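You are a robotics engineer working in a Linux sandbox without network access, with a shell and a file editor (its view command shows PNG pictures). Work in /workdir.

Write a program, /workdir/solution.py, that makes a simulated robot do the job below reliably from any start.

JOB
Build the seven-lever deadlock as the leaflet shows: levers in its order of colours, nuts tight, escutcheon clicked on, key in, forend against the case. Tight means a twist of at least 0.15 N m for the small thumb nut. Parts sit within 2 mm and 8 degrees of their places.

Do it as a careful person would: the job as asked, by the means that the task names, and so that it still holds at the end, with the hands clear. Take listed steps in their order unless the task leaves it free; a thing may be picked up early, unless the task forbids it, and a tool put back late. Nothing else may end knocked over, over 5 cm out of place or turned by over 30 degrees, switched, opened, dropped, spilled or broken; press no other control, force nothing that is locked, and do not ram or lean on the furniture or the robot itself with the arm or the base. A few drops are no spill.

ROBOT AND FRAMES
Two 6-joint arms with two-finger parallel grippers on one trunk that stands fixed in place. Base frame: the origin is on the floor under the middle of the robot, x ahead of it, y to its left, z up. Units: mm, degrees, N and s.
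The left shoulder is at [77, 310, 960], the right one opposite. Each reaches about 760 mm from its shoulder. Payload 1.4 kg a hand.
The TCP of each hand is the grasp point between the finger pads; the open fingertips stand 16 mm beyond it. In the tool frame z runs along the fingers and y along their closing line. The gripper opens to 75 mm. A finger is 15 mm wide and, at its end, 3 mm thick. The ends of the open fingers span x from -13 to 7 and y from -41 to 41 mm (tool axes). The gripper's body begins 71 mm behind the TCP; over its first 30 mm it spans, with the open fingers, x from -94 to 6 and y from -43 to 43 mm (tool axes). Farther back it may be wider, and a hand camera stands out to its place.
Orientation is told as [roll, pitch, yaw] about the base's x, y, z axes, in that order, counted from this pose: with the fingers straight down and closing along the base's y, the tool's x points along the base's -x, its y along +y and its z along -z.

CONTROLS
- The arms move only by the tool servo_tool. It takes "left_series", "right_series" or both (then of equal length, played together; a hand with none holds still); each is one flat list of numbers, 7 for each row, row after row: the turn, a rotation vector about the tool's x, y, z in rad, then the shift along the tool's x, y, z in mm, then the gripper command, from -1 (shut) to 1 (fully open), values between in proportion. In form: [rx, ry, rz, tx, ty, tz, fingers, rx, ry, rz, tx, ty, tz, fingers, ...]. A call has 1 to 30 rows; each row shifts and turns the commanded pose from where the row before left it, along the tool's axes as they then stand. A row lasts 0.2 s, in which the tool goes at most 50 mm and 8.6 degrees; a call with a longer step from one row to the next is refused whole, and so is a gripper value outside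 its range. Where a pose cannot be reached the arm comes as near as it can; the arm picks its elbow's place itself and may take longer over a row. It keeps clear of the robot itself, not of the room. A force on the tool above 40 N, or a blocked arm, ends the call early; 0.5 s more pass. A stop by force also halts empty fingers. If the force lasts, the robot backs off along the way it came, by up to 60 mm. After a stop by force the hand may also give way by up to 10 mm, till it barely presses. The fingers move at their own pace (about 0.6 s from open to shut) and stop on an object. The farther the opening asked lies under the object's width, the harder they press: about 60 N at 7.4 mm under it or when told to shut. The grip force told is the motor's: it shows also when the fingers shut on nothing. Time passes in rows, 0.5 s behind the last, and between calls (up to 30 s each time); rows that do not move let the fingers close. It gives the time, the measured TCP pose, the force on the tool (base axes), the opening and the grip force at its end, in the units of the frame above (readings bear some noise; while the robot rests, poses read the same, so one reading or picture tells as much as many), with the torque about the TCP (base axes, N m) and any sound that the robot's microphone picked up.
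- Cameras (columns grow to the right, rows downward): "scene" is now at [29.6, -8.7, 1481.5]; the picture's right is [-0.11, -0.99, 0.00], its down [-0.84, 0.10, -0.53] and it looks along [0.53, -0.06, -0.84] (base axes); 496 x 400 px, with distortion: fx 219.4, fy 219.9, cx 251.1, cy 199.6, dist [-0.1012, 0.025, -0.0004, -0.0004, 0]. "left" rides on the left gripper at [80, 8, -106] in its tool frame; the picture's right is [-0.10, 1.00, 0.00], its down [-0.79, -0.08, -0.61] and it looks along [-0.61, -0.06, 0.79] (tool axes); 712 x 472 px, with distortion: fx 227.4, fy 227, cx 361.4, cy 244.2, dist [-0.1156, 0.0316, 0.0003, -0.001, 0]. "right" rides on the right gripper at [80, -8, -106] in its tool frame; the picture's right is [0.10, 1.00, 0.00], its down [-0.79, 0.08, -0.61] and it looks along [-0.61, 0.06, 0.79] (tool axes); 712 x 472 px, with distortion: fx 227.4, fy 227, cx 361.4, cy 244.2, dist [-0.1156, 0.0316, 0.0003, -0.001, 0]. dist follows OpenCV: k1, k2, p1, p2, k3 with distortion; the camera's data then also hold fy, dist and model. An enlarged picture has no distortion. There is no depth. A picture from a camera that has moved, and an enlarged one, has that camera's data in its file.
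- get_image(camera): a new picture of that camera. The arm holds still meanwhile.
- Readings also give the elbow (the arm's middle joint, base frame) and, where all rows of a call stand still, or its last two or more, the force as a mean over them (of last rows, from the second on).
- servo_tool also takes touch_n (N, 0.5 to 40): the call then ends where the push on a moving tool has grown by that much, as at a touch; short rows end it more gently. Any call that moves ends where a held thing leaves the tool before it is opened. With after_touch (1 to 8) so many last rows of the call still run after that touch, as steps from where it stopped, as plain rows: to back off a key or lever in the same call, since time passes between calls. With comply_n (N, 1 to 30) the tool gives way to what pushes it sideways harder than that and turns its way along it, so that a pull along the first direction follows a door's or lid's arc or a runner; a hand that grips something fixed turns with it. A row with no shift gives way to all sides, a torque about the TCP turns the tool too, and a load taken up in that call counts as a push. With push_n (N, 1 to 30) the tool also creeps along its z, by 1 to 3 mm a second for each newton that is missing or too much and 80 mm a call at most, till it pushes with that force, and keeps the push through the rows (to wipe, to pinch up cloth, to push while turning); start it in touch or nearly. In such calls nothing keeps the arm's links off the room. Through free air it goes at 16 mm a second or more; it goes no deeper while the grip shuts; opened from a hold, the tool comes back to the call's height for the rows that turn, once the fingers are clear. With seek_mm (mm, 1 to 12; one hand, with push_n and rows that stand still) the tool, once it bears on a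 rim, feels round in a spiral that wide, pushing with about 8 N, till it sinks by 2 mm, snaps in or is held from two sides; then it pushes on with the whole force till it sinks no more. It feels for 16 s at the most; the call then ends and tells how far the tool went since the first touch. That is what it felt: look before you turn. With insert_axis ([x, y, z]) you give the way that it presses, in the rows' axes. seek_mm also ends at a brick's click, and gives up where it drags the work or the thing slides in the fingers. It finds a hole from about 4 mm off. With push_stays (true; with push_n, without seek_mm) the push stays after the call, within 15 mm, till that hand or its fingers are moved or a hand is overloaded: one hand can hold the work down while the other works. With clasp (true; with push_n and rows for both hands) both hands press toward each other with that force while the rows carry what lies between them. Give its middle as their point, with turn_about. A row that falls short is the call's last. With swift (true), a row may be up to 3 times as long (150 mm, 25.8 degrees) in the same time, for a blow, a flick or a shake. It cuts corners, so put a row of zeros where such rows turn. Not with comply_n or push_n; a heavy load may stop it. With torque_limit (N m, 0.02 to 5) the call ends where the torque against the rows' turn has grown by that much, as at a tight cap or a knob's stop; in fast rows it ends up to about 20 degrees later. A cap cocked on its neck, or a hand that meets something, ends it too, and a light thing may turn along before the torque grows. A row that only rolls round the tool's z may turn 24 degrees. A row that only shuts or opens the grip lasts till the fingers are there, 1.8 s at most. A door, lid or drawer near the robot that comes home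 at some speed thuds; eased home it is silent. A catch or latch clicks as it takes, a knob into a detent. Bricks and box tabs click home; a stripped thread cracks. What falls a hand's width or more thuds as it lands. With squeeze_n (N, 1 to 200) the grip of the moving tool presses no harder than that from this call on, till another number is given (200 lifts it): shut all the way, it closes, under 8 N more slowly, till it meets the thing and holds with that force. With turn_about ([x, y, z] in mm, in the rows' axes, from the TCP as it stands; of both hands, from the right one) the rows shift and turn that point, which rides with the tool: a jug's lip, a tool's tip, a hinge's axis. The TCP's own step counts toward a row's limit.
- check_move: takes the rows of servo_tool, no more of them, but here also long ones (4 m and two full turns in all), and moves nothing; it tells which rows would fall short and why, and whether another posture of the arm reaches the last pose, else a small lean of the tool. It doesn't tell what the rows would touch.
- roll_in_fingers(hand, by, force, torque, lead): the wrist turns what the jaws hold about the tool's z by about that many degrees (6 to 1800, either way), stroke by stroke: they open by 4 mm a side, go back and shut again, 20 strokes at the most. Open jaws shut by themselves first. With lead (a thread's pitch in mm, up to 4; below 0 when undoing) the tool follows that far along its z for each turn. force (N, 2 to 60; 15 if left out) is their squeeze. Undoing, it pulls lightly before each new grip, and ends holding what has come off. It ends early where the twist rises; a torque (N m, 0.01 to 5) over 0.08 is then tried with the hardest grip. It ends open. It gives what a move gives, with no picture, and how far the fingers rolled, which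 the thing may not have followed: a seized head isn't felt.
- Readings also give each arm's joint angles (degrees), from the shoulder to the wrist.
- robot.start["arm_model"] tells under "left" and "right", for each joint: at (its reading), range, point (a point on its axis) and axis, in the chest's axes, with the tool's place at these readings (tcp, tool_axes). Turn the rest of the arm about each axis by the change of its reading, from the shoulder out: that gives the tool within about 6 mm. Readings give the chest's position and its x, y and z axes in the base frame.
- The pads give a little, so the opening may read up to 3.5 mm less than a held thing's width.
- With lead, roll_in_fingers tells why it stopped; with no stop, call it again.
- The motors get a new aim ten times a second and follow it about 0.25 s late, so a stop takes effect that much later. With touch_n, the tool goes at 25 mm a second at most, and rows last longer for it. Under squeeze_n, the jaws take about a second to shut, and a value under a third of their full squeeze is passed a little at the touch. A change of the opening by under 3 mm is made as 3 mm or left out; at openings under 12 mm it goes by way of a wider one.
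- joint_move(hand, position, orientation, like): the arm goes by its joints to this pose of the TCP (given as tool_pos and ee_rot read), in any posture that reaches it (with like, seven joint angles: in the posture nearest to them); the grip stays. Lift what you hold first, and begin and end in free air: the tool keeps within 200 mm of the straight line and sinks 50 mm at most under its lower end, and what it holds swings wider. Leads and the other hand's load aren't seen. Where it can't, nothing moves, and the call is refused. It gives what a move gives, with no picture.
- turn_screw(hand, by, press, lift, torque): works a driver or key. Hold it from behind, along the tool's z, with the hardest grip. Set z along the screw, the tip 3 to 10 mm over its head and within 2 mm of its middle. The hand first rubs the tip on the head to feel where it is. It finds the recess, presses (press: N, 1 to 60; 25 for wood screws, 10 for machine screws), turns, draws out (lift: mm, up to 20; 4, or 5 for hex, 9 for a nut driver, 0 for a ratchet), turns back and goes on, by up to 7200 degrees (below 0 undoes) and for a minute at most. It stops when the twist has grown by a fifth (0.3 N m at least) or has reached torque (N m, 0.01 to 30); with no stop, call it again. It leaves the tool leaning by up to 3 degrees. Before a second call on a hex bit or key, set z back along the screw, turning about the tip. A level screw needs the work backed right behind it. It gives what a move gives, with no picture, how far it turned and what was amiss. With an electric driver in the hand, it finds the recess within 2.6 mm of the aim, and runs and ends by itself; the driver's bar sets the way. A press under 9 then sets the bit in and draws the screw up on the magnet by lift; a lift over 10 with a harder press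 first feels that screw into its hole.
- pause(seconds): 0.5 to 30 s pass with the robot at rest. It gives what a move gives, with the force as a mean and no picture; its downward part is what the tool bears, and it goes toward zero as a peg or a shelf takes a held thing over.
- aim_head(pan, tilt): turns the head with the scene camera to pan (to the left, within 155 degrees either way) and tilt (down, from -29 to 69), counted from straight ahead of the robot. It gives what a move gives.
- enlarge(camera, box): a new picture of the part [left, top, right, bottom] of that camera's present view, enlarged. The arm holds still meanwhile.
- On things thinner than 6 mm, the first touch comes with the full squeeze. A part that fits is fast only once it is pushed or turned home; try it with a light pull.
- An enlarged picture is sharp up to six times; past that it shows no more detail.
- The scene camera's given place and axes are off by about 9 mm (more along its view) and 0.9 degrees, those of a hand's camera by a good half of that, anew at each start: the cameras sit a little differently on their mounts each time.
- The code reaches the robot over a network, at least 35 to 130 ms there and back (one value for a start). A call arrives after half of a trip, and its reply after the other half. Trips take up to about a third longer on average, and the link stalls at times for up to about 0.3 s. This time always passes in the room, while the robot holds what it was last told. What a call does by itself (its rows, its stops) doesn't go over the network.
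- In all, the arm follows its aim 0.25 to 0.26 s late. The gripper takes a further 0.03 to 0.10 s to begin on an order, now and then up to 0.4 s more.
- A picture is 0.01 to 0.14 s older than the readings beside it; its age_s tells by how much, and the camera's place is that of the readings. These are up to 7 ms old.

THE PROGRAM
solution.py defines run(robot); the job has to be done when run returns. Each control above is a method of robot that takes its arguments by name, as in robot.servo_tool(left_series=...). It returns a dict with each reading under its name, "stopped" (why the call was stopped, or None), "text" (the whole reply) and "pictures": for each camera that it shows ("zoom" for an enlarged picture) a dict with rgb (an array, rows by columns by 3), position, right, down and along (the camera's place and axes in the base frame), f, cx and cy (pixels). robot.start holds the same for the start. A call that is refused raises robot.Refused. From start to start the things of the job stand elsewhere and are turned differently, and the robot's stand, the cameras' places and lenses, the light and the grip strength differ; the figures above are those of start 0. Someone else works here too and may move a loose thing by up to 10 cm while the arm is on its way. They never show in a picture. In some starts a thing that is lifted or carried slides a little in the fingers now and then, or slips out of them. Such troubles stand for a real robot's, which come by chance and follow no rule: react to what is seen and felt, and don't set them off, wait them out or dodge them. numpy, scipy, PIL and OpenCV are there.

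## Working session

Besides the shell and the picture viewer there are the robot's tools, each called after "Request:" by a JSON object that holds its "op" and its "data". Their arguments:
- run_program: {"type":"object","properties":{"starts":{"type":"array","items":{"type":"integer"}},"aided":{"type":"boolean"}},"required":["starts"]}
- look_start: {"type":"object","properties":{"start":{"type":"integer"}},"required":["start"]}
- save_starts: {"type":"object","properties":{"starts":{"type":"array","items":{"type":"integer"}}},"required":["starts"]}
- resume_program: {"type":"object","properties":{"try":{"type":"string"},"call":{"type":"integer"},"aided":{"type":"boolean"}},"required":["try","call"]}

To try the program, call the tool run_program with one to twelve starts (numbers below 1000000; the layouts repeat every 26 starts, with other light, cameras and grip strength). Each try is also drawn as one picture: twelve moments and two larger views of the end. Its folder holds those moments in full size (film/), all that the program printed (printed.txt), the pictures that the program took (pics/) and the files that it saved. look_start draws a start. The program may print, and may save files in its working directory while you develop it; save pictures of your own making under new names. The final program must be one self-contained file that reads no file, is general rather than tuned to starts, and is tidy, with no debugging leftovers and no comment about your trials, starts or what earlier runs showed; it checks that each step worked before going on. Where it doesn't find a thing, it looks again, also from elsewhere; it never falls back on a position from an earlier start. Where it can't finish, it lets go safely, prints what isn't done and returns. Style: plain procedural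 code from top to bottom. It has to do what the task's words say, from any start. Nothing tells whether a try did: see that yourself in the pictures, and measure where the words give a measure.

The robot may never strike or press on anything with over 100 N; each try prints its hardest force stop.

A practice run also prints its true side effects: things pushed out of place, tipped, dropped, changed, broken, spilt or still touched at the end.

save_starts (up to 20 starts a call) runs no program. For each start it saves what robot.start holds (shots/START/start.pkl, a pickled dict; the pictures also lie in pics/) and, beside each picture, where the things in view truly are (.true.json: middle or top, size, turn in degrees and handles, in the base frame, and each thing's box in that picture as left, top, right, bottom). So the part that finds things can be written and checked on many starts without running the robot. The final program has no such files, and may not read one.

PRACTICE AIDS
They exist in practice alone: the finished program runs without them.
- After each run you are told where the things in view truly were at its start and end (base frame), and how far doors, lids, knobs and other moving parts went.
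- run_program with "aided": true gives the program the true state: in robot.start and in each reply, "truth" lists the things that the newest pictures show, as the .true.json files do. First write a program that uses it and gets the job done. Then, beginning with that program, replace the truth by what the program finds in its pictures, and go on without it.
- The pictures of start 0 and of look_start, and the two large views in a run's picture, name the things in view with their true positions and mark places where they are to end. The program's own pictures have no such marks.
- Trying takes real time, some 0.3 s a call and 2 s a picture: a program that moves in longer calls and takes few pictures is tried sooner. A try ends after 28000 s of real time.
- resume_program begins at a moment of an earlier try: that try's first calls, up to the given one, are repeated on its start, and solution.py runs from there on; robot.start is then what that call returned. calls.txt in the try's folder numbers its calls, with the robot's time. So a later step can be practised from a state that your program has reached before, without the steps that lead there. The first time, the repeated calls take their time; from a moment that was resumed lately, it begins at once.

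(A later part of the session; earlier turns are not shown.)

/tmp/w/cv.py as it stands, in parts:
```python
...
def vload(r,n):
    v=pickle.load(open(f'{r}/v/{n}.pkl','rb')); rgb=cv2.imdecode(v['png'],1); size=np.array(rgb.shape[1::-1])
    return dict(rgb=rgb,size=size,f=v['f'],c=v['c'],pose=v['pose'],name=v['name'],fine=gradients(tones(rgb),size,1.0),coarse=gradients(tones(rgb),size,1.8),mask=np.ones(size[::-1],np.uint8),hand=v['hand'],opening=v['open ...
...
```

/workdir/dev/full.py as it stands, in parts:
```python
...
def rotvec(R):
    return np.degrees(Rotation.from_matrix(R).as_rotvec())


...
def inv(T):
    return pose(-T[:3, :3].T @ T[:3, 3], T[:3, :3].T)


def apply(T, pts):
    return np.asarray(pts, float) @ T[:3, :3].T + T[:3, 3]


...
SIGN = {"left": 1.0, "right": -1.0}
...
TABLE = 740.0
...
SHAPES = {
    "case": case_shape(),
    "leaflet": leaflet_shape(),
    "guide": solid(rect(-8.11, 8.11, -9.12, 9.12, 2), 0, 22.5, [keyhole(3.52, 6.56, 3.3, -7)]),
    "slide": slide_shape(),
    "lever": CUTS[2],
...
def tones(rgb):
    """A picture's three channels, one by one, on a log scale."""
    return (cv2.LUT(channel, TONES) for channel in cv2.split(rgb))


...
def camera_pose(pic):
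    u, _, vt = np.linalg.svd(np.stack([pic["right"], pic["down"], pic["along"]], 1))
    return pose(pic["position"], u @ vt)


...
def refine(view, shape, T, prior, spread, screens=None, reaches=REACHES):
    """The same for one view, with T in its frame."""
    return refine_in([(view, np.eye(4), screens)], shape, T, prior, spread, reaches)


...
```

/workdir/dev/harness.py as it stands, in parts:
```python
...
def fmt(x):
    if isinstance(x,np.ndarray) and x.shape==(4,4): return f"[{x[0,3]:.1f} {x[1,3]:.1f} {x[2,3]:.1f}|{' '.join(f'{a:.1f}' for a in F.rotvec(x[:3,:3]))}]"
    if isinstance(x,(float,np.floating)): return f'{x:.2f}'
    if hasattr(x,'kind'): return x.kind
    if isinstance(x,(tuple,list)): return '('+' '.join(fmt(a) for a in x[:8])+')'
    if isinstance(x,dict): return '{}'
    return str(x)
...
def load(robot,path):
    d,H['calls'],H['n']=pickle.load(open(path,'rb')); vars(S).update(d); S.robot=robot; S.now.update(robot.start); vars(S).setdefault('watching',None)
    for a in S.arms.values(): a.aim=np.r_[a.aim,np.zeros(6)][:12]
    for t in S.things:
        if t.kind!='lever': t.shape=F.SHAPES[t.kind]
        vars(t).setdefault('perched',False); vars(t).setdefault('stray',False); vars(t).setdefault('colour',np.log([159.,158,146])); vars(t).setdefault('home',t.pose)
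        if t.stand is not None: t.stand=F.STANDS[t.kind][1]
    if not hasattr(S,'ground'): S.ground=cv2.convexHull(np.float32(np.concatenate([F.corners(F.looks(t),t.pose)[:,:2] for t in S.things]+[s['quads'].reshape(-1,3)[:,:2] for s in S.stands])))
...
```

```bash
cd /workdir/dev; python3 - <<'E'
import pickle,cv2,numpy as np
ims=[]
for r in ('074_start139','074_start135'):
    v=pickle.load(open(f'/workdir/runs/{r}/v/3.pkl','rb')); im=cv2.imdecode(v['png'],1)[...,::-1]
    T=v['fits'][0][1]; u=T[:2,3]/T[2,3]*v['f']+v['c']; u=u.astype(int); print(im.shape,u,v['fits'][0][2])
    c=im[u[1]-200:u[1]+200,u[0]-330:u[0]+330]; ims.append(c)
cv2.imwrite('/workdir/pics/m.png',np.hstack(ims))
E
cat see.py
```

```text
(974, 2249, 3) [1138  408] 0.45598973582794927
(974, 2242, 3) [943 494] 0.6986052266151245
import cv2
import numpy as np
from scipy.spatial import cKDTree
from kin import *
from shape import *

# ---------------------------------------------------------------- fitting shapes to pictures
# A view is an enlarged picture with its pinhole data, its edge gradients and the camera's pose as read.
REACHES = (6, 4, 2.5, 1.5, 1)    # pixels within which edges are sought, round by round
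TONES = np.log(np.arange(256, dtype=np.float32) + 25)


def tones(rgb):
    """A picture's three channels, one by one, on a log scale."""
    return (cv2.LUT(channel, TONES) for channel in cv2.split(rgb))


def gradients(channels, size, sigma):
    """The colour gradients' products xx, xy and yy, in units of the picture's noise."""
    tensor = np.zeros((*size[::-1], 3), np.float32)
    for tone in channels:
        tone = cv2.GaussianBlur(tone, (0, 0), sigma)
        slopes = [cv2.Sobel(tone, cv2.CV_32F, i, 1 - i, ksize=3, scale=sigma / 8) for i in (1, 0)]
        for k, (i, j) in enumerate(((0, 0), (0, 1), (1, 1))):
            tensor[..., k] += np.multiply(slopes[i], slopes[j], out=tone)
        del tone, slopes
    noise = np.sqrt(np.median(tensor[::3, ::3, 0] + tensor[::3, ::3, 2]))
    tensor /= np.float32(0.008 + 2 * noise) ** 2
    return tensor


def camera_pose(pic):
    u, _, vt = np.linalg.svd(np.stack([pic["right"], pic["down"], pic["along"]], 1))
    return pose(pic["position"], u @ vt)


def make_view(pic):
    rgb = np.ascontiguousarray(pic["rgb"], np.uint8)
    size = np.array(rgb.shape[1::-1])
    return {"rgb": rgb, "size": size, "f": pic["f"], "c": np.array([pic["cx"], pic["cy"]]), "pose": camera_pose(pic),
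            "fine": gradients(tones(rgb), size, 1.0), "coarse": gradients(tones(rgb), size, 1.8), "mask": np.ones(size[::-1], np.uint8)}


def pixels(view, P):
    return P[..., :2] / np.maximum(P[..., 2:], 1e-3) * view["f"] + view["c"]


def hidden(P, quads, slack=0.3):
    """Which of the points (camera frame) lie behind one of the faces."""
    n = np.cross(quads[:, 2] - quads[:, 0], quads[:, 3] - quads[:, 1])
    d = np.einsum("ij,ij->i", n, quads[:, 0])
    uv = quads[..., :2] / np.maximum(quads[..., 2:], 1e-3)
    at = P[:, :2] / P[:, 2:]
    keep = (d < 0) & (uv.max(1) > at.min(0)).all(1) & (uv.min(1) < at.max(0)).all(1)
    quads, n, d = quads[keep], n[keep], d[keep]
    walls = np.cross(quads, np.roll(quads, -1, 1))
    near = P * (1 - slack / np.linalg.norm(P, axis=1, keepdims=True))
    i, j = np.nonzero((P @ walls[:, 0].T <= 0) & (P @ walls[:, 2].T <= 0))
    hit = (np.einsum("ikj,ij->ik", walls[j][:, 1::2], P[i]) <= 0).all(1) & (np.einsum("ij,ij->i", near[i], n[j]) < d[j])
    out = np.zeros(len(P), bool)
    out[i[hit]] = True
    return out


def outline(view, shape, T, screens=None, step=4.0, margin=3.0):
    """Points along the shape's edges that show in the view: edge numbers and fractions along them."""
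    ends, sides = apply(T, shape["ends"]), shape["sides"] @ T[:3, :3].T
    ray = ends.mean(1)
    facing = -np.einsum("ijk,ik->ij", sides, ray / np.linalg.norm(ray, axis=1, keepdims=True))
    sharp = np.einsum("ij,ij->i", sides[:, 0], sides[:, 1]) < shape.get("crease", 0.8)
    shown = (facing.max(1) > 0) & (sharp | (facing.min(1) <= 0)) & (ends[..., 2].min(1) > 15)
    length = np.linalg.norm(np.diff(pixels(view, ends), axis=1)[:, 0], axis=1) * shown
    total = np.cumsum(length)
    at = np.arange(step / 2, total[-1], step)
    edge = np.searchsorted(total, at)
    part = 1 - (total[edge] - at) / length[edge]
    P = ends[edge, 0] + part[:, None] * (ends[edge, 1] - ends[edge, 0])
    uv = pixels(view, P)
    keep = ((uv > margin) & (uv < view["size"] - 1 - margin)).all(1)
    edge, part, P = edge[keep], part[keep], P[keep]
    if len(P):
        quads = apply(T, shape["quads"])
        keep = ~hidden(P, quads if screens is None else np.concatenate([quads, screens]))
        edge, part = edge[keep], part[keep]
    return edge, part


def edge_points(shape, edge, part):
    a, b = shape["ends"][edge, 0], shape["ends"][edge, 1]
    return a + part[:, None] * (b - a), (b - a) / np.linalg.norm(b - a, axis=1, keepdims=True)


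def project_edges(view, T, X, along):
    """Camera points, pixels and picture normals of edge points."""
    P = apply(T, X)
    uv = pixels(view, P)
    t = pixels(view, P + 0.05 * along @ T[:3, :3].T) - uv
    t /= np.maximum(np.linalg.norm(t, axis=1, keepdims=True), 1e-9)
    return P, uv, np.stack([-t[:, 1], t[:, 0]], 1)


def across(tensor, nx, ny):
    """Strength of the picture's edges that run square to the normal."""
    return np.sqrt(np.maximum((tensor[..., 0] - tensor[..., 2]) * (nx * nx - ny * ny) + 4 * tensor[..., 1] * nx * ny, 0))


def nearest_edges(view, uv, n, reach):
    """For each point, the offset along its normal to the likeliest edge, and that edge's weight."""
    s = np.arange(-np.ceil(2.5 * reach) - 1, np.ceil(2.5 * reach) + 1.5)
    at = (uv[:, None] + s[None, :, None] * n[:, None]).astype(np.float32)
    e = across(cv2.remap(view["coarse" if reach > 3 else "fine"], at[..., 0], at[..., 1], cv2.INTER_LINEAR), n[:, :1], n[:, 1:])
    left, mid, right = e[:, :-2], e[:, 1:-1], e[:, 2:]
    off = s[1:-1] + np.clip(0.5 * (left - right) / np.minimum(left - 2 * mid + right, -1e-6), -0.5, 0.5)
    weight = mid ** 2 / (mid ** 2 + 2.0) * ((mid > left) & (mid >= right) & (mid > 0.5)) * np.exp(-0.5 * (off / reach) ** 2)
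    best = weight.argmax(1)[:, None]
    return np.take_along_axis(off, best, 1)[:, 0], np.take_along_axis(weight, best, 1)[:, 0]


def edge_rows(view, T, X, along, centre, reach):
    """For each edge point: how its offset changes with a turn (degrees, about centre) and a shift of the shape, the offset and its weight."""
    P, uv, n = project_edges(view, T, X, along)
    g = np.c_[n, -np.einsum("ij,ij->i", n, P[:, :2] / P[:, 2:])] * view["f"] / P[:, 2:] @ T[:3, :3]
    return np.c_[np.radians(np.cross(X - centre, g)), g], *nearest_edges(view, uv, n, reach)


def refine_in(sights, shape, T, prior, spread, reaches=REACHES):
    """Moves the shape's pose T onto the edges in some sights, each a view, the way from T's frame to the view's, and its screens.

    spread: how far it may be from prior, as turns about and shifts along the shape's axes.
    Gives the pose and the share of its outline that was found.
    """
    centre = (shape["ends"].min((0, 1)) + shape["ends"].max((0, 1))) / 2
    stiff = 1 / np.asarray(spread, float) ** 2
    score = 0.0
    for k, reach in enumerate(reaches):
        if k % 2 == 0:
            edges = [(view, C, *edge_points(shape, *outline(view, shape, C @ T, screens))) for view, C, screens in sights]
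        if sum(len(X) for _, _, X, _ in edges) < 20:
            return T, 0.0
        for _ in range(3):
            rows = [edge_rows(view, C @ T, X, along, centre, reach) for view, C, X, along in edges if len(X)]
            J, off, w = (np.concatenate(part) for part in zip(*rows))
            score = w.mean()
            w = w / (12 * reach ** 2)
            D = inv(T) @ prior
            pull = np.r_[rotvec(D[:3, :3]), apply(D, centre) - centre]
            d = np.linalg.solve(J.T @ (J * w[:, None]) + np.diag(stiff), J.T @ (w * off) + stiff * pull)
            R = rot(d[:3])
            T = T @ pose(centre - R @ centre + d[3:], R)
    return T, score


def refine(view, shape, T, prior, spread, screens=None, reaches=REACHES):
    """The same for one view, with T in its frame."""
    return refine_in([(view, np.eye(4), screens)], shape, T, prior, spread, reaches)


def weakest_share(view, shape, T, screens):
    """The share of a shape's outline that is found among its edges of the direction where that is least."""
    _, uv, n = project_edges(view, T, *edge_points(shape, *outline(view, shape, T, screens)))
    facing = (n @ [np.cos(np.arange(8) * np.pi / 8), np.sin(np.arange(8) * np.pi / 8)]) ** 4
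    return (nearest_edges(view, uv, n, 1)[1] @ facing / facing.sum(0)).min()


def edge_marks(view, shape, T, screens=None, step=1.5):
    """The pixels and normals of a shape's outline, and both together as points that lie close where edges look alike."""
    _, uv, n = project_edges(view, T, *edge_points(shape, *outline(view, shape, T, screens, step)))
    return uv, n, np.c_[uv, 3 * (n[:, 0] ** 2 - n[:, 1] ** 2), 6 * n[:, 0] * n[:, 1]]


def own_share(view, shape, T, screens, known):
    """The share of a shape's outline that is found away from the known marks of edges that would also show without it."""
    uv, n, marks = edge_marks(view, shape, T, screens, 3.0)
    found, own = nearest_edges(view, uv, n, 1)[1], cKDTree(known).query(marks)[0] > 3
    return (found[own].sum() + 5 * found.mean()) / (own.sum() + 5)


def evenness(view, shape, T, screens):
    """How far the faces of a shape that face the same way show one colour in the view, from 0 to 1."""
    a, b, c, d = apply(T, shape["quads"]).transpose(1, 0, 2)
    u, v = np.mgrid[0.2:0.9:0.3, 0.2:0.9:0.3].reshape(2, -1, 1, 1)
    P, n = ((a + u * (b - a)) * (1 - v) + (d + u * (c - d)) * v).reshape(-1, 3), np.tile(np.cross(c - a, d - b), (9, 1))
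    area = -np.einsum("ij,ij->i", n, P) * ~hidden(P, np.concatenate([apply(T, shape["quads"]), screens]))
    P, n, area = P[area > 0], n[area > 0], area[area > 0]
    uv = np.clip(np.round(pixels(view, P)).astype(int), 0, view["size"] - 1)
    tone, n = TONES[view["rgb"][uv[:, 1], uv[:, 0]]], n / np.linalg.norm(n, axis=1, keepdims=True)
    pairs = (n @ n.T > 0.97) * np.outer(area, area)
    return (pairs * (np.abs(tone[:, None] - tone).max(2) < 0.25)).sum() / (pairs.sum() + 1e-9)


def blanked(view, quads):
    """The view with what the faces (camera frame) cover left out of scans."""
    mask = view["mask"].copy()
    for quad in pixels(view, quads[quads[..., 2].min(1) > 15]):
        cv2.fillConvexPoly(mask, np.int32(quad), 0)
    return {**view, "mask": cv2.erode(mask, np.ones((9, 9), np.uint8))}


def plane_edges(view, F, half, cell):
    """For 12 directions, how well an edge shows at each cell of the picture laid onto the xy plane of F."""
    K = np.array([[view["f"], 0, view["c"][0]], [0, view["f"], view["c"][1]], [0, 0, 1]])
    H = K @ F[:3, [0, 1, 3]] @ np.array([[cell / 2, 0, -half[0] * cell], [0, cell / 2, -half[1] * cell], [0, 0, 1]])
    size, flags = (4 * int(half[0]) + 2, 4 * int(half[1]) + 2), cv2.WARP_INVERSE_MAP | cv2.INTER_LINEAR
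    tensor = gradients((cv2.warpPerspective(tone, H, size, flags=flags, borderMode=cv2.BORDER_REFLECT) for tone in tones(view["rgb"])), size, 1.0)
    tensor *= cv2.warpPerspective(view["mask"], H, size, flags=flags)[..., None]
    maps = []
    for a in np.arange(12) * np.pi / 12:
        e = across(tensor, np.float32(np.cos(a)), np.float32(np.sin(a))) ** 2
        e = cv2.dilate(e / (e + 3), np.ones((3, 3), np.uint8))[::2, ::2]
        maps.append(e - 0.6 * cv2.blur(e, (9, 9)))
    return maps


def scan(view, shape, guess, radius, turn, screens=None, count=3):
    """The likeliest poses of a shape that is slid in its xy plane by up to radius and turned in it by up to turn."""
    X, _ = edge_points(shape, *outline(view, shape, guess, screens, margin=-1e4))
    if len(X) < 12:
        return []
    F = guess @ flat(z=np.median(X[:, 2]))
    if F[2, 3] < 30:
        return []
    eye = inv(F)[:3, 3]
    cell = 2.8 * F[2, 3] / view["f"]
    step = np.degrees(2.5 * cell / np.linalg.norm(X[:, :2], axis=1).max())
    n = int(np.ceil(turn / step - 0.5))
    yaws = np.arange(-n, n + 1) * turn / (n + 0.5)
    patterns = []
    for yaw in yaws:
        T = guess @ flat(yaw=yaw)
        X, along = edge_points(shape, *outline(view, shape, T, screens, step=6.0, margin=-1e4))
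        a, b = (apply(inv(F) @ T, p) - eye for p in (X, X + 0.05 * along))
        a, b = (eye[:2] - p[:, :2] * eye[2] / p[:, 2:] for p in (a, b))
        way = np.round(np.arctan2(b[:, 0] - a[:, 0], a[:, 1] - b[:, 1]) / np.pi * 12).astype(int) % 12
        patterns.append(np.c_[way, np.clip(np.round(a / cell), -400, 400).astype(int)])
    r = np.ceil(np.ones(2) * radius / cell).astype(int)
    pad = np.abs(np.concatenate(patterns)[:, 1:]).max(0)
    maps = plane_edges(view, F, r + pad, cell)
    found = []
    for yaw, pattern in zip(yaws, patterns):
        total = np.zeros(2 * r[::-1] + 1, np.float32)
        for k, u, v in pattern + (0, *pad):
            total += maps[k][v:v + 2 * r[1] + 1, u:u + 2 * r[0] + 1]
        for _ in range(count):
            _, top, _, (u, v) = cv2.minMaxLoc(total)
            found.append((top / max(len(pattern), 1), u, v, yaw))
            total[max(v - 3, 0):v + 4, max(u - 3, 0):u + 4] = -1e9
    best = []
    for _, u, v, yaw in sorted(found, reverse=True):
        if len(best) < count and all(max(abs(u - a), abs(v - b)) > 3 or abs(wrap(yaw - c)) > 2.5 * step for a, b, c in best):
            best.append((u, v, yaw))
    return [guess @ flat((u - r[0]) * cell, (v - r[1]) * cell, 0, yaw) for u, v, yaw in best]


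def search(view, shape, guess, radius, turn, spread, screens=None, count=3):
    """The best fit of the shape near the guess, and its score."""
    fits = [refine(view, shape, T, T, spread, screens) for T in scan(view, shape, guess, radius, turn, screens, count)]
    return max(fits, key=lambda fit: fit[1], default=(guess, 0.0))
```

View /workdir/pics/m.png

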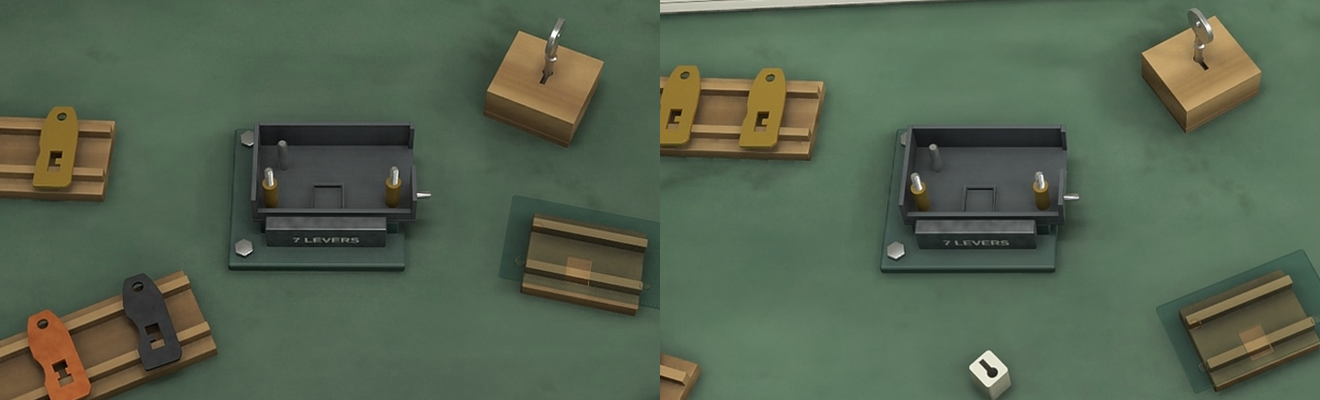

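```bash
cd /workdir/dev; cat /tmp/w/cv.py | head -30; python3 - <<'E'
import pickle,cv2,numpy as np,glob
rows=[]
for r in sorted(glob.glob('/workdir/runs/0[4-7]*')):
    try: v=pickle.load(open(f'{r}/v/3.pkl','rb'))
    except Exception: continue
    if v['f']!=1300: continue
    rows.append((round(float(v['fits'][0][2]),2),r.split('/')[-1],[round(float(s),2) for n,T,s in v['fits'][1:]]))
for r in sorted(rows)[:25]: print(r)
print(len(rows), np.percentile([r[0] for r in rows],[10,50,90]))
E
```

```text
import sys,glob,re; sys.path.insert(0,'/workdir/dev')
from harness import *
from full import *
F.note=lambda *a: None
def vload(r,n):
    v=pickle.load(open(f'{r}/v/{n}.pkl','rb')); rgb=cv2.imdecode(v['png'],1); size=np.array(rgb.shape[1::-1])
    return dict(rgb=rgb,size=size,f=v['f'],c=v['c'],pose=v['pose'],name=v['name'],fine=gradients(tones(rgb),size,1.0),coarse=gradients(tones(rgb),size,1.8),mask=np.ones(size[::-1],np.uint8),hand=v['hand'],opening=v['opening'])
if __name__=='__main__':
  out=[]
  for r in sorted(glob.glob('/workdir/runs/05[5-9]*')+glob.glob('/workdir/runs/06*')):
    if not os.path.exists(r+'/log.txt') or not os.path.exists(r+'/v'): continue
    L=open(r+'/log.txt').read().split('\n')
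    cps=[l for l in L if 'CHECKPOINT cover' in l]; sc=[l for l in L if 'seated cover' in l]; sl=[l for l in L if 'seated lever' in l]
    if not cps or not sl: continue
    try: D=pickle.load(open(f"{r}/cp_{cps[0].split()[0]}.pkl",'rb'))[0]
    except Exception: continue
    vars(S).update(D); t=of_kind('cover')[0]; row=[]
    for l in (sc[-1],sl[-1]):
        try: v=vload(r,l.split()[2][1:])
        except Exception: continue
        C=inv(v['pose']); H_=v['pose']@inv(S.arms[v['name']].mount)
        hide=apply(C,np.concatenate([apply(x.pose,looks(x)['quads']) for x in near(t.seat[:3,3],t)]+[apply(H_,fingers(v['opening'])['quads'])]))
        sh=looks(t); T=C@t.seat
        T,s=refine(v,sh,T,T,(.2,.2,1,.5,.5,.2),hide,(2.5,1.5,1))
        X,al=edge_points(sh,*outline(v,sh,T,hide,step=2)); P,uv,n=project_edges(v,T,X,al); w=nearest_edges(v,uv,n,1)[1]
        ls=lock_shape(); Tl=C@of_kind('case')[0].pose; _,uv2,n2=project_edges(v,Tl,*edge_points(ls,*outline(v,ls,Tl,None,step=1.5)))
        d=np.linalg.norm(uv[:,None]-uv2,axis=2)+100*(abs(n@n2.T)<0.8); own=d.min(1)>3
        top=X[:,2]>3.9
        row+= [s,w[top].mean(),w[own].mean(),w[own&top].mean(),own.mean()]
    print(r[-12:],np.round(row,2).tolist(),flush=True)
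(0.46, '074_start139', [0.5, 0.53, 0.52, 0.56, 0.65, 0.73, 0.56, 0.6])
(0.51, '059_start78', [0.54, 0.57, 0.73, 0.57, 0.69, 0.75, 0.69, 0.76])
(0.62, '059_start70', [0.72, 0.68, 0.76, 0.7, 0.73, 0.76, 0.73, 0.87])
(0.64, '057_start44', [0.85, 0.81, 0.84, 0.77, 0.79, 0.83, 0.82, 0.83])
(0.64, '062_start87', [0.77, 0.79, 0.85, 0.79, 0.78, 0.88, 0.65, 0.82])
(0.65, '057_start45', [0.77, 0.8, 0.8, 0.75, 0.78, 0.72, 0.82, 0.86])
(0.65, '058_start32', [0.76, 0.72, 0.75, 0.84, 0.73, 0.82, 0.75, 0.81])
(0.65, '058_start61', [0.69, 0.73, 0.82, 0.72, 0.79, 0.85, 0.68, 0.85])
(0.65, '059_start61', [0.69, 0.73, 0.82, 0.73, 0.79, 0.84, 0.69, 0.85])
(0.65, '062_start88', [0.77, 0.75, 0.83, 0.84, 0.75, 0.82, 0.81, 0.84])
(0.65, '062_start97', [0.69, 0.75, 0.82, 0.77, 0.69, 0.69, 0.8, 0.77])
(0.65, '067_start114', [0.78, 0.81, 0.83, 0.85, 0.77, 0.82, 0.83, 0.86])
(0.66, '057_start43', [0.76, 0.72, 0.8, 0.77, 0.69, 0.84, 0.66, 0.8])
(0.66, '062_start96', [0.72, 0.68, 0.81, 0.75, 0.72, 0.82, 0.7, 0.82])
(0.66, '065_start108', [0.75, 0.68, 0.84, 0.74, 0.67, 0.72, 0.56, 0.82])
(0.67, '052_start68', [0.8, 0.81, 0.82, 0.78, 0.79, 0.84, 0.89, 0.86])
(0.67, '058_start43', [0.77, 0.74, 0.79, 0.74, 0.69, 0.84, 0.68, 0.84])
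(0.67, '059_start71', [0.8, 0.8, 0.83, 0.74, 0.77, 0.69, 0.85, 0.84])
(0.68, '044_start16', [0.72, 0.77, 0.82, 0.72, 0.8, 0.82, 0.85, 0.8])
(0.68, '052_start59', [0.74, 0.74, 0.8, 0.78, 0.73, 0.75, 0.73, 0.78])
(0.68, '058_start40', [0.71, 0.71, 0.75, 0.71, 0.73, 0.67, 0.73, 0.82])
(0.68, '058_start67', [0.8, 0.77, 0.8, 0.76, 0.76, 0.69, 0.83, 0.87])
(0.68, '059_start69', [0.59, 0.65, 0.79, 0.69, 0.68, 0.89, 0.77, 0.8])
(0.68, '062_start92', [0.77, 0.74, 0.8, 0.77, 0.76, 0.72, 0.71, 0.82])
(0.68, '062_start93', [0.82, 0.81, 0.81, 0.75, 0.78, 0.7, 0.69, 0.88])
85 [0.65 0.71 0.75]
```

```bash
cd /tmp/w; cat > n139.py <<'E'
from cv import *
for r in ('074_start139','059_start78','059_start70','074_start135','057_start44'):
    v=vload('/workdir/runs/'+r,3); raw=pickle.load(open(f'/workdir/runs/{r}/v/3.pkl','rb'))
    out=[]
    for sigma in (1.0,1.8):
        t=np.zeros(v['rgb'].shape[:2],np.float32)
        for tone in tones(v['rgb']):
            tone=cv2.GaussianBlur(tone,(0,0),sigma)
            for i in (0,1): t+=cv2.Sobel(tone,cv2.CV_32F,i,1-i,ksize=3,scale=sigma/8)**2
        out.append(np.sqrt(np.percentile(t,[25,50,99])).round(4).tolist())
    T=raw['fits'][0][1]
    res=[]
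    for sp in ((.7,.7,3,5,5,6),(2,2,3,5,5,20),(5,5,5,20,20,60)):
        T2,s=refine(v,SHAPES['case'],T,T,sp); res.append((round(s,2),fmt(inv(T)@T2)))
    print(r,out,v['rgb'].mean().round(),res,fmt(v['pose']@T))
E
python3 n139.py; python3 - <<'E'
import cv2,numpy as np
a=cv2.imread('/workdir/runs/074_start139/v/3.jpg'); c=a[408-130:408+110,1138-150:1138+150]
import glob
b=[cv2.imread(f) for f in sorted(glob.glob('/workdir/runs/074_start139/pics/01[5-7]_zoom.png'))]
print([x.shape for x in b])
c=cv2.resize(c,None,fx=2.5,fy=2.5,interpolation=cv2.INTER_CUBIC)
d=cv2.resize(b[2],None,fx=1.5,fy=1.5)
cv2.imwrite('/workdir/pics/m.png',np.hstack([c,d]))
E
```

```text
074_start139 [[0.0047, 0.0076, 0.302], [0.0054, 0.0088, 0.3708]] 78.0 [(np.float64(0.47), '[0.5 -1.9 4.0|0.7 -0.4 -0.3]'), (np.float64(0.51), '[1.0 -4.0 9.4|2.1 -0.8 -0.3]'), (np.float64(0.69), '[2.7 -18.6 30.5|0.1 -1.3 -0.5]')] [500.2 -19.5 743.4|-0.1 -1.1 -90.9]
059_start78 [[0.0068, 0.0109, 0.2818], [0.0072, 0.0117, 0.3519]] 75.0 [(np.float64(0.53), '[0.5 -4.7 7.5|0.4 -0.2 -0.0]'), (np.float64(0.65), '[1.2 -11.3 16.9|0.2 -0.3 -0.2]'), (np.float64(0.66), '[1.3 -12.9 19.1|0.1 -0.3 -0.3]')] [547.5 -11.0 746.0|0.1 -0.2 -90.4]
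059_start70 [[0.0035, 0.006, 0.3283], [0.0045, 0.0081, 0.4181]] 109.0 [(np.float64(0.64), '[0.8 2.9 -4.4|-0.0 -0.2 -0.4]'), (np.float64(0.66), '[2.3 4.8 -7.2|-0.0 -1.4 -0.9]'), (np.float64(0.67), '[2.6 5.5 -8.1|0.0 -1.5 -1.0]')] [533.6 -94.4 727.2|-0.0 0.8 -89.1]
074_start135 [[0.004, 0.0068, 0.3476], [0.005, 0.0086, 0.4218]] 98.0 [(np.float64(0.69), '[-0.2 0.3 -0.7|-0.2 0.2 0.1]'), (np.float64(0.69), '[-0.3 0.2 -0.7|-0.2 0.3 0.2]'), (np.float64(0.7), '[-0.3 0.3 -0.9|-0.3 0.3 0.2]')] [438.6 104.3 735.8|0.1 0.7 -89.7]
057_start44 [[0.005, 0.0083, 0.2803], [0.0055, 0.0095, 0.3602]] 81.0 [(np.float64(0.63), '[0.4 0.6 -0.9|0.0 -0.3 -0.2]'), (np.float64(0.63), '[0.7 0.9 -1.2|0.0 -0.6 -0.3]'), (np.float64(0.63), '[0.8 1.2 -1.7|0.1 -0.7 -0.4]')] [532.9 -107.1 738.2|-0.5 -0.4 -90.4]
[(394, 496, 3), (394, 496, 3), (394, 496, 3)]Traceback (most recent call last):
  File "<stdin>", line 8, in <module>
    return _nx.concatenate(arrs, 1, dtype=dtype, casting=casting)
           ~~~~~~~~~~~~~~~^^^^^^^^^^^^^^^^^^^^^^^^^^^^^^^^^^^^^^^
ValueError: all the input array dimensions except for the concatenation axis must match exactly, but along dimension 0, the array at index 0 has size 600 and the array at index 1 has size 591
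```

View /workdir/pics/m.png

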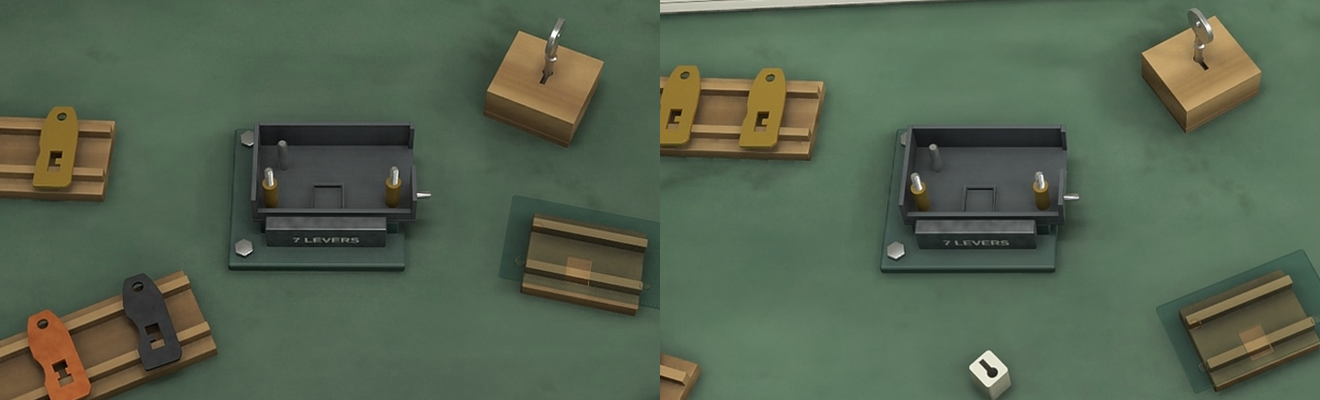

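```bash
cd /tmp/w; cat > camerr.py <<'E'
from cv import *
seen=set()
rows=[]
for r in sorted(glob.glob('/workdir/runs/0[4-7]*'))[::-1]:
    n=r.split('start')[1]
    if n in seen or not os.path.exists(r+'/log.txt'): continue
    L=[l for l in open(r+'/log.txt') if 'CHECKPOINT ready' in l]
    try:
        raw=pickle.load(open(f'{r}/v/3.pkl','rb')); lf=pickle.load(open(f'{r}/v/2.pkl','rb'))
        if raw['f']!=1300: continue
    except Exception: continue
    seen.add(n)
    v=vload(r,3); T=raw['fits'][0][1]
    T2,s=refine(v,SHAPES['case'],T,T,(1,1,3,20,40,60)); T2,s=refine(v,SHAPES['case'],T2,T2,(1,1,3,20,40,60))
    def along(T,p=(0,0,0)):
        P=apply(v['pose']@T,p); return (TABLE+p[2]-P[2])/v['pose'][2,2]
    row=[along(T2,(0,0,25)),s,along(lf['fits'][0][1])]
    if L:
        D=pickle.load(open(f"{r}/cp_{L[0].split()[0]}.pkl",'rb'))[0]
        E=inv(v['pose'])@D['head']; row+=list(E[:3,3])+list(rotvec(E[:3,:3]))
        for side,sg in SIGN.items():
            M=camera_pose(dict(position=(80,8*sg,-106),right=(-.1*sg,1,0),down=(-.79,-.08*sg,-.61),along=(-.61,-.06*sg,.79)))
            E=M@inv(D['arms'][side].mount); row+=list(E[:3,3])
        rows.append(row)
    print(n,np.round(row,1),flush=True)
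rows=np.array(rows); print(rows.mean(0)); print(rows.std(0)); print(abs(rows).max(0))
E
python3 camerr.py
```

```text
139 [43.   0.7 66. ]
138 [ -6.3   0.7  12.1  -2.1   3.4 -10.8  -0.1   0.3   0.3   1.   -2.9   1.4  -1.3   3.7   1.2]
137 [ -7.3   0.7  13.3   9.5   4.6 -17.2  -0.8  -0.1  -0.8   3.5  -7.2   3.4  10.    4.1  -1. ]
136 [-14.2   0.7   2.5  -2.5 -10.4  -4.4   0.2   0.1   0.3  -9.2  -0.2   7.4   2.1  -1.2  -3.5]
135 [-6.1  0.7  9.4  5.8  3.3 -8.9  0.2 -0.8 -1.4 -1.  -2.2 -0.6  6.9 -1.7 -2.1]
134 [-2.   0.7 11.2 -3.8 -9.3  5.2  0.6  0.5 -0.3  5.  -1.3 -7.2 -4.2  1.3  8.6]
133 [-13.7   0.7   3.2   0.5   1.7 -19.5  -0.1  -0.7  -1.1  -1.2  -3.1  -0.1  -2.6  -7.5  -2.5]
132 [13.6  0.8 29.8 -4.8  8.2 -4.4 -0.7  0.3  0.6  1.3  0.3 -0.5  6.3 -2.1 -2.2]
131 [-11.5   0.7   3.6   2.1   1.7 -11.8   0.2   1.4   1.6  -3.    0.9   3.2  -1.1   1.8  -1.1]
130 [-11.    0.7  10.8   0.6  -1.3 -16.4  -0.4   1.4   1.7  -1.4  -2.6   1.1   0.6   3.7   3.3]
51 [ -0.4   0.7  19.3   3.4   8.9 -11.3  -0.5   0.3  -0.3   2.3  -2.   -1.4   6.    3.3  -9. ]
50 [-14.5   0.7   2.6   2.    5.7 -19.3   0.   -0.9  -0.7  -4.3  -3.4   1.1   2.7   5.9   1.1]
49 [-8.4  0.7 10.4  0.5 -5.9 -6.   0.5 -0.5 -1.3 -2.3 -0.6  1.9  3.9  0.6 -5.6]
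48 [-2.2  0.7 15.8 -5.8 -4.  -1.2  0.1  0.3  0.2  1.8  1.2  0.4  2.7  4.1  4.2]
47 [-12.5   0.7   5.6   6.7 -10.   -9.7   0.2  -0.1  -0.7   2.   -5.2  -0.2  -0.5  -5.3   7.6]
46 [16.3  0.8 35.5 -6.2  0.8  2.9 -0.4 -0.6  0.5  2.5  1.7 -2.  -5.8 -0.1 -0.9]
117 [ 8.9  0.7 29.3  1.6  5.5 -8.2 -0.9  0.5  0.7  2.8  0.6 -2.8  0.1  4.2  4.9]
116 [ 2.9  0.7 18.9 -5.3  4.  -9.7 -0.5  0.1  0.8 -4.2 -5.9  2.3  8.3  1.7  0. ]
115 [ 5.4  0.7 30.  -0.7  0.3 -3.4 -0.9 -0.5 -1.6  7.5  1.8 -5.1 -3.7  0.6  3.1]
114 [-3.6  0.6 17.4 -2.  -1.6 -9.3 -0.5 -0.  -0.3  1.3  5.9  0.4  1.5 -2.5 -0.6]
112 [ -5.    0.7  14.4  -1.9   5.1 -12.1  -0.2   1.2   0.7  -2.9  -3.8  -4.4   0.2   1.3  -1.5]
111 [ 8.3  0.7 26.4  4.5  7.7 -4.8 -0.7 -0.5 -0.5  7.3 -1.8 -3.6  0.5  4.2  7.2]
108 [-16.8   0.7   0.2 -11.8  -5.5  -7.6   0.6  -0.8   0.1  -5.7  -7.3   0.1   3.5   0.4  -7.4]
97 [ 21.3   0.7 187.2   6.  -14.1   5.4   7.9   0.9  -0.4  -4.9   2.    6.2   8.6   2.7  -2.3]
96 [14.1  0.7 35.7 -0.5  4.4 -2.2 -0.6  0.   0.6 -5.3 -1.9  8.5 -2.8 -0.2 -1. ]
95 [ 4.5  0.7 22.9  6.5  2.7 -6.1 -0.3  1.   0.5 -0.4  1.9  0.2  6.  -1.5 -7.3]
94 [18.2  0.7 37.2 -4.   5.8 -4.1 -0.7  0.   0.5 -4.5 -3.   5.6  6.  -0.4 -0.3]
93 [-3.1  0.7 15.  -1.2 -2.2 -1.8  0.2  0.4  0.3  3.4 -0.8 -2.4 -0.3 -4.9  2.7]
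92 [-11.2   0.7   6.8  -2.1  -4.2  -6.7   0.3  -1.7  -3.2  -2.3   1.7  -1.2  -7.8  -3.6   6.2]
91 [-14.2   0.7   2.2  -4.3  -1.   -8.7   0.8   0.5   0.2  -6.4   1.5  10.   -0.8  -1.2  -4.8]
90 [14.2  0.7 32.1  4.6  5.2  1.2 -0.5 -0.2 -0.5 -5.  -0.4  5.6  6.4  0.2 -5.5]
89 [24.1  0.7 42.3 10.5  1.6 15.2 -0.2 -0.3 -2.2 -0.3 -0.6  8.6  4.  -1.9 -2.6]
88 [ -8.8   0.7   6.5  -1.7  -3.2 -10.9   0.    0.3  -0.    2.8   2.3  -0.3   1.7  -3.1   7.3]
87 [ 4.1  0.6 23.  -0.6 -1.6 -7.7 -0.7  0.1  0.8 -0.4 -1.9  5.6 -4.   1.4 11.4]
86 [ 6.3  0.7 22.  -4.   7.2 -6.5 -0.2  0.   0.1 -4.4  1.8  8.7  3.5 -6.3  5.3]
85 [ 1.6  0.7 21.5  4.4  6.6 -8.6 -0.5  0.1 -0.7  0.9  4.7  5.8 -5.6 -0.8  1.8]
84 [ 2.6  0.7 21.1 -4.7 -4.8  1.6 -0.2  1.   1.3  7.   4.7 -9.3  6.2 -2.3 -2.2]
83 [ 6.3  0.7 23.   5.3  1.4  3.7  0.1 -1.5 -2.   2.1 -0.6 -5.2  4.1  0.5 -8.1]
82 [ -6.4   0.7  12.2   0.7   0.1 -10.3  -0.3   0.6  -0.7  -6.5  -0.9   3.2  -2.3  -0.2  -1.8]
81 [  3.4   0.7  19.4  -7.3   4.1 -10.4  -0.5  -1.1  -0.1   0.3   0.3  -1.6  -6.9   3.2   8.2]
79 [ -0.6   0.7  16.2  -1.1   7.9 -13.9  -0.8   1.1   1.8  -2.2   0.8   1.7   0.6   4.9   7.4]
78 [30.4  0.7 51.3 -3.8  3.3 13.3 -0.5  0.8  1.1  3.8  1.2 -5.1  6.5 -4.2 -8. ]
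71 [ -4.3   0.7  19.   -2.8   2.9 -13.9  -0.7   0.2  -0.1   0.2   0.6   0.8   3.2   0.5   0.3]
70 [-25.8   0.7  -6.    4.2  -3.  -20.7   0.    0.5   0.7  -0.4  -7.   -4.9   5.6   3.1   4.9]
69 [23.2  0.7 40.9  5.5 -0.2 12.1 -0.2  0.8  0.9 -1.1  8.7  2.3  3.8 -2.5 -5.5]
61 [-9.7  0.6  8.   5.1 -7.3 -6.5 -0.1  1.3  0.3  6.5 -4.1 -0.7 -2.8 -2.7  7.5]
29 [ -4.    0.8  10.3  -2.3   6.  -18.   -0.3  -0.6  -0.4  -0.8   0.5   4.5   1.    1.4  -1.9]
67 [-13.5   0.7   2.9  -3.4  -3.9  -8.5   0.5  -0.1  -0.5   3.    1.8   1.4  -6.    2.9   1.1]
56 [ 5.   0.7 25.1 -3.2 -2.5 -0.6 -0.5  0.2 -0.9 -2.4  4.   2.3 -2.   0.4  3.6]
55 [ -0.6   0.7  16.7   6.    8.8 -16.5  -0.3  -0.2  -1.4   0.3  -1.3  -7.5  -1.4   1.8  -5.5]
52 [-2.3  0.7 19.5  0.4 -6.5 -4.2 -0.3  1.8  2.2  0.1  0.8  2.9 -8.4 -1.2  7.1]
43 [-17.    0.7   1.5  -2.4   0.8 -18.8  -0.1  -0.1   0.9  -6.4   5.9 -13.2  -2.4  -0.8  -6.2]
40 [-20.3   0.7  -2.7  -1.8  -5.2 -11.2   0.3  -1.3  -2.   -4.1  -1.7   2.3  -4.4  -1.1  12.4]
38 [ 5.3  0.7 18.6 -2.1  0.2  0.3  0.1 -0.5 -0.4 -2.9  1.4 -5.7 -1.2  1.   4.1]
32 [-15.1   0.7   3.2  -8.8  -3.1 -15.4  -0.2  -0.1  -0.2   0.2  -1.2   0.7  -3.8   1.5  -2.5]
27 [-17.8   0.7  -1.8  -6.6   3.2 -22.3  -0.4   0.4   1.9  -0.5   0.4   5.1   2.6   1.2  -3.8]
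26 [-7.5  0.7  6.3 -3.5 -7.   2.6  0.5  0.5  1.3  0.5 -2.  -0.4  5.6  1.5  6.1]
80 [ 5.9  0.7 21.  -1.8 -1.4  6.9  0.2  1.1  2.  -4.   4.3  1.2 -0.3 -4.1  2.8]
45 [ -5.1   0.7  18.9   3.5   7.6 -25.   -1.1   0.3  -0.3  -2.9   1.9   4.7  -3.5  -0.5  -2.1]
44 [-3.6  0.6 17.2  2.5 -2.7 -8.7 -0.3 -0.   0.3  0.4  1.1  9.  -8.8  3.1  7.7]
41 [-18.4   0.7  -1.1   2.    0.5 -21.8  -0.2   0.3   0.1   2.   -1.8  -0.5   3.2   0.3   5.9]
39 [ -7.    0.7  11.9  -0.2   2.3 -13.4  -0.3   0.9   0.3   1.1   1.1   1.4   0.2  -3.6  -5. ]
35 [-6.6  0.7  8.3 -5.9 -6.9  2.8  0.2 -0.1  0.4 -2.7  3.9 -2.1 -6.6  0.7  7.2]
33 [-5.   0.8  8.1  1.6 -2.6 -2.   0.3 -1.  -0.1 -5.8 -1.5  3.6  2.5  3.7 -0.4]
31 [ 5.3  0.7 23.1 -6.4  2.2 -5.4 -0.5 -0.9 -1.2  5.4 -1.6 -8.3  3.6 -0.7  6.9]
30 [-7.8  0.7  9.3 -2.5 -8.1 -2.6  0.3  0.   0.2 -0.9 -3.5  0.1  1.8 -0.3  2.4]
68 [ -5.    0.7  10.7  -6.8   1.3 -18.1  -0.3   0.1   1.1   8.8   5.4  -3.8  -2.1   1.7   1.6]
66 [-5.   0.7 14.6  1.5 -1.7 -6.5 -0.1 -0.6 -2.   6.5  4.6 -6.9 -3.1  2.3  4.9]
65 [  0.6   0.7  20.8   2.5   8.  -15.8  -1.    0.1   1.    6.8  -2.3  -3.    4.2   2.1  -7. ]
64 [ 4.4  0.7 19.2  3.1  3.9 -7.7 -0.5 -0.2 -0.2 -0.2 -6.4  1.4  2.  -1.5 -5.8]
63 [ 2.   0.7 18.2  3.1 -2.9  1.6  0.2 -0.3 -1.1 -3.5 -4.   5.8 -1.8  0.7  2. ]
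62 [12.5  0.7 31.8  1.8 -6.1  8.5 -0.5  0.  -0.4  4.9  0.2 -4.6  5.4  2.4 -8.5]
60 [-21.4   0.7  -7.6  -1.7  -3.2 -12.6   0.8   0.5   0.1  -0.4   2.   -2.6  -3.    0.4   2.3]
59 [ 4.   0.7 20.8  0.5  2.8 -4.6 -0.4 -1.6 -1.6 -3.2 -2.3 -3.2 11.1 -4.  -8.9]
58 [18.2  0.7 36.2  1.2 -4.9  8.6 -0.7 -0.3 -0.3 -0.5  0.3  4.6  3.2 -1.1 -3.8]
57 [ 7.   0.7 23.7  4.7 -1.5  7.3  0.2 -1.5 -2.3 10.3 -2.5 -2.7  7.1 -7.5 -6. ]
54 [ 2.1  0.7 19.5 -1.8  2.4 -6.4 -0.3  0.6  1.1 -5.6 -1.8 -4.7 -3.3 -1.2  0.2]
53 [-15.    0.7   3.7  -5.3   3.8 -25.3  -0.9   0.2   0.5  -6.4   4.5   1.6  -1.3  -0.4   6. ]
42 [ 8.5  0.7 20.6 -3.3  0.7 -0.6  0.4  0.6  1.1 -5.  -2.  -2.2 -6.1  4.   9.6]
16 [  5.9   0.7  24.6  -4.3   2.6 -10.3  -0.7  -0.    0.8   7.6  -1.   -9.2  -0.   -0.7   2.3]
[-1.3  0.7 18.4 -0.4  0.1 -6.8 -0.1  0.1 -0.  -0.2 -0.2  0.1  0.7  0.1  0.6]
[11.4  0.  22.4  4.3  5.1  8.8  1.   0.7  1.1  4.1  3.1  4.6  4.5  2.8  5.3]
[ 30.4   0.8 187.2  11.8  14.1  25.3   7.9   1.8   3.2  10.3   8.7  13.2  11.1   7.5  12.4]
```

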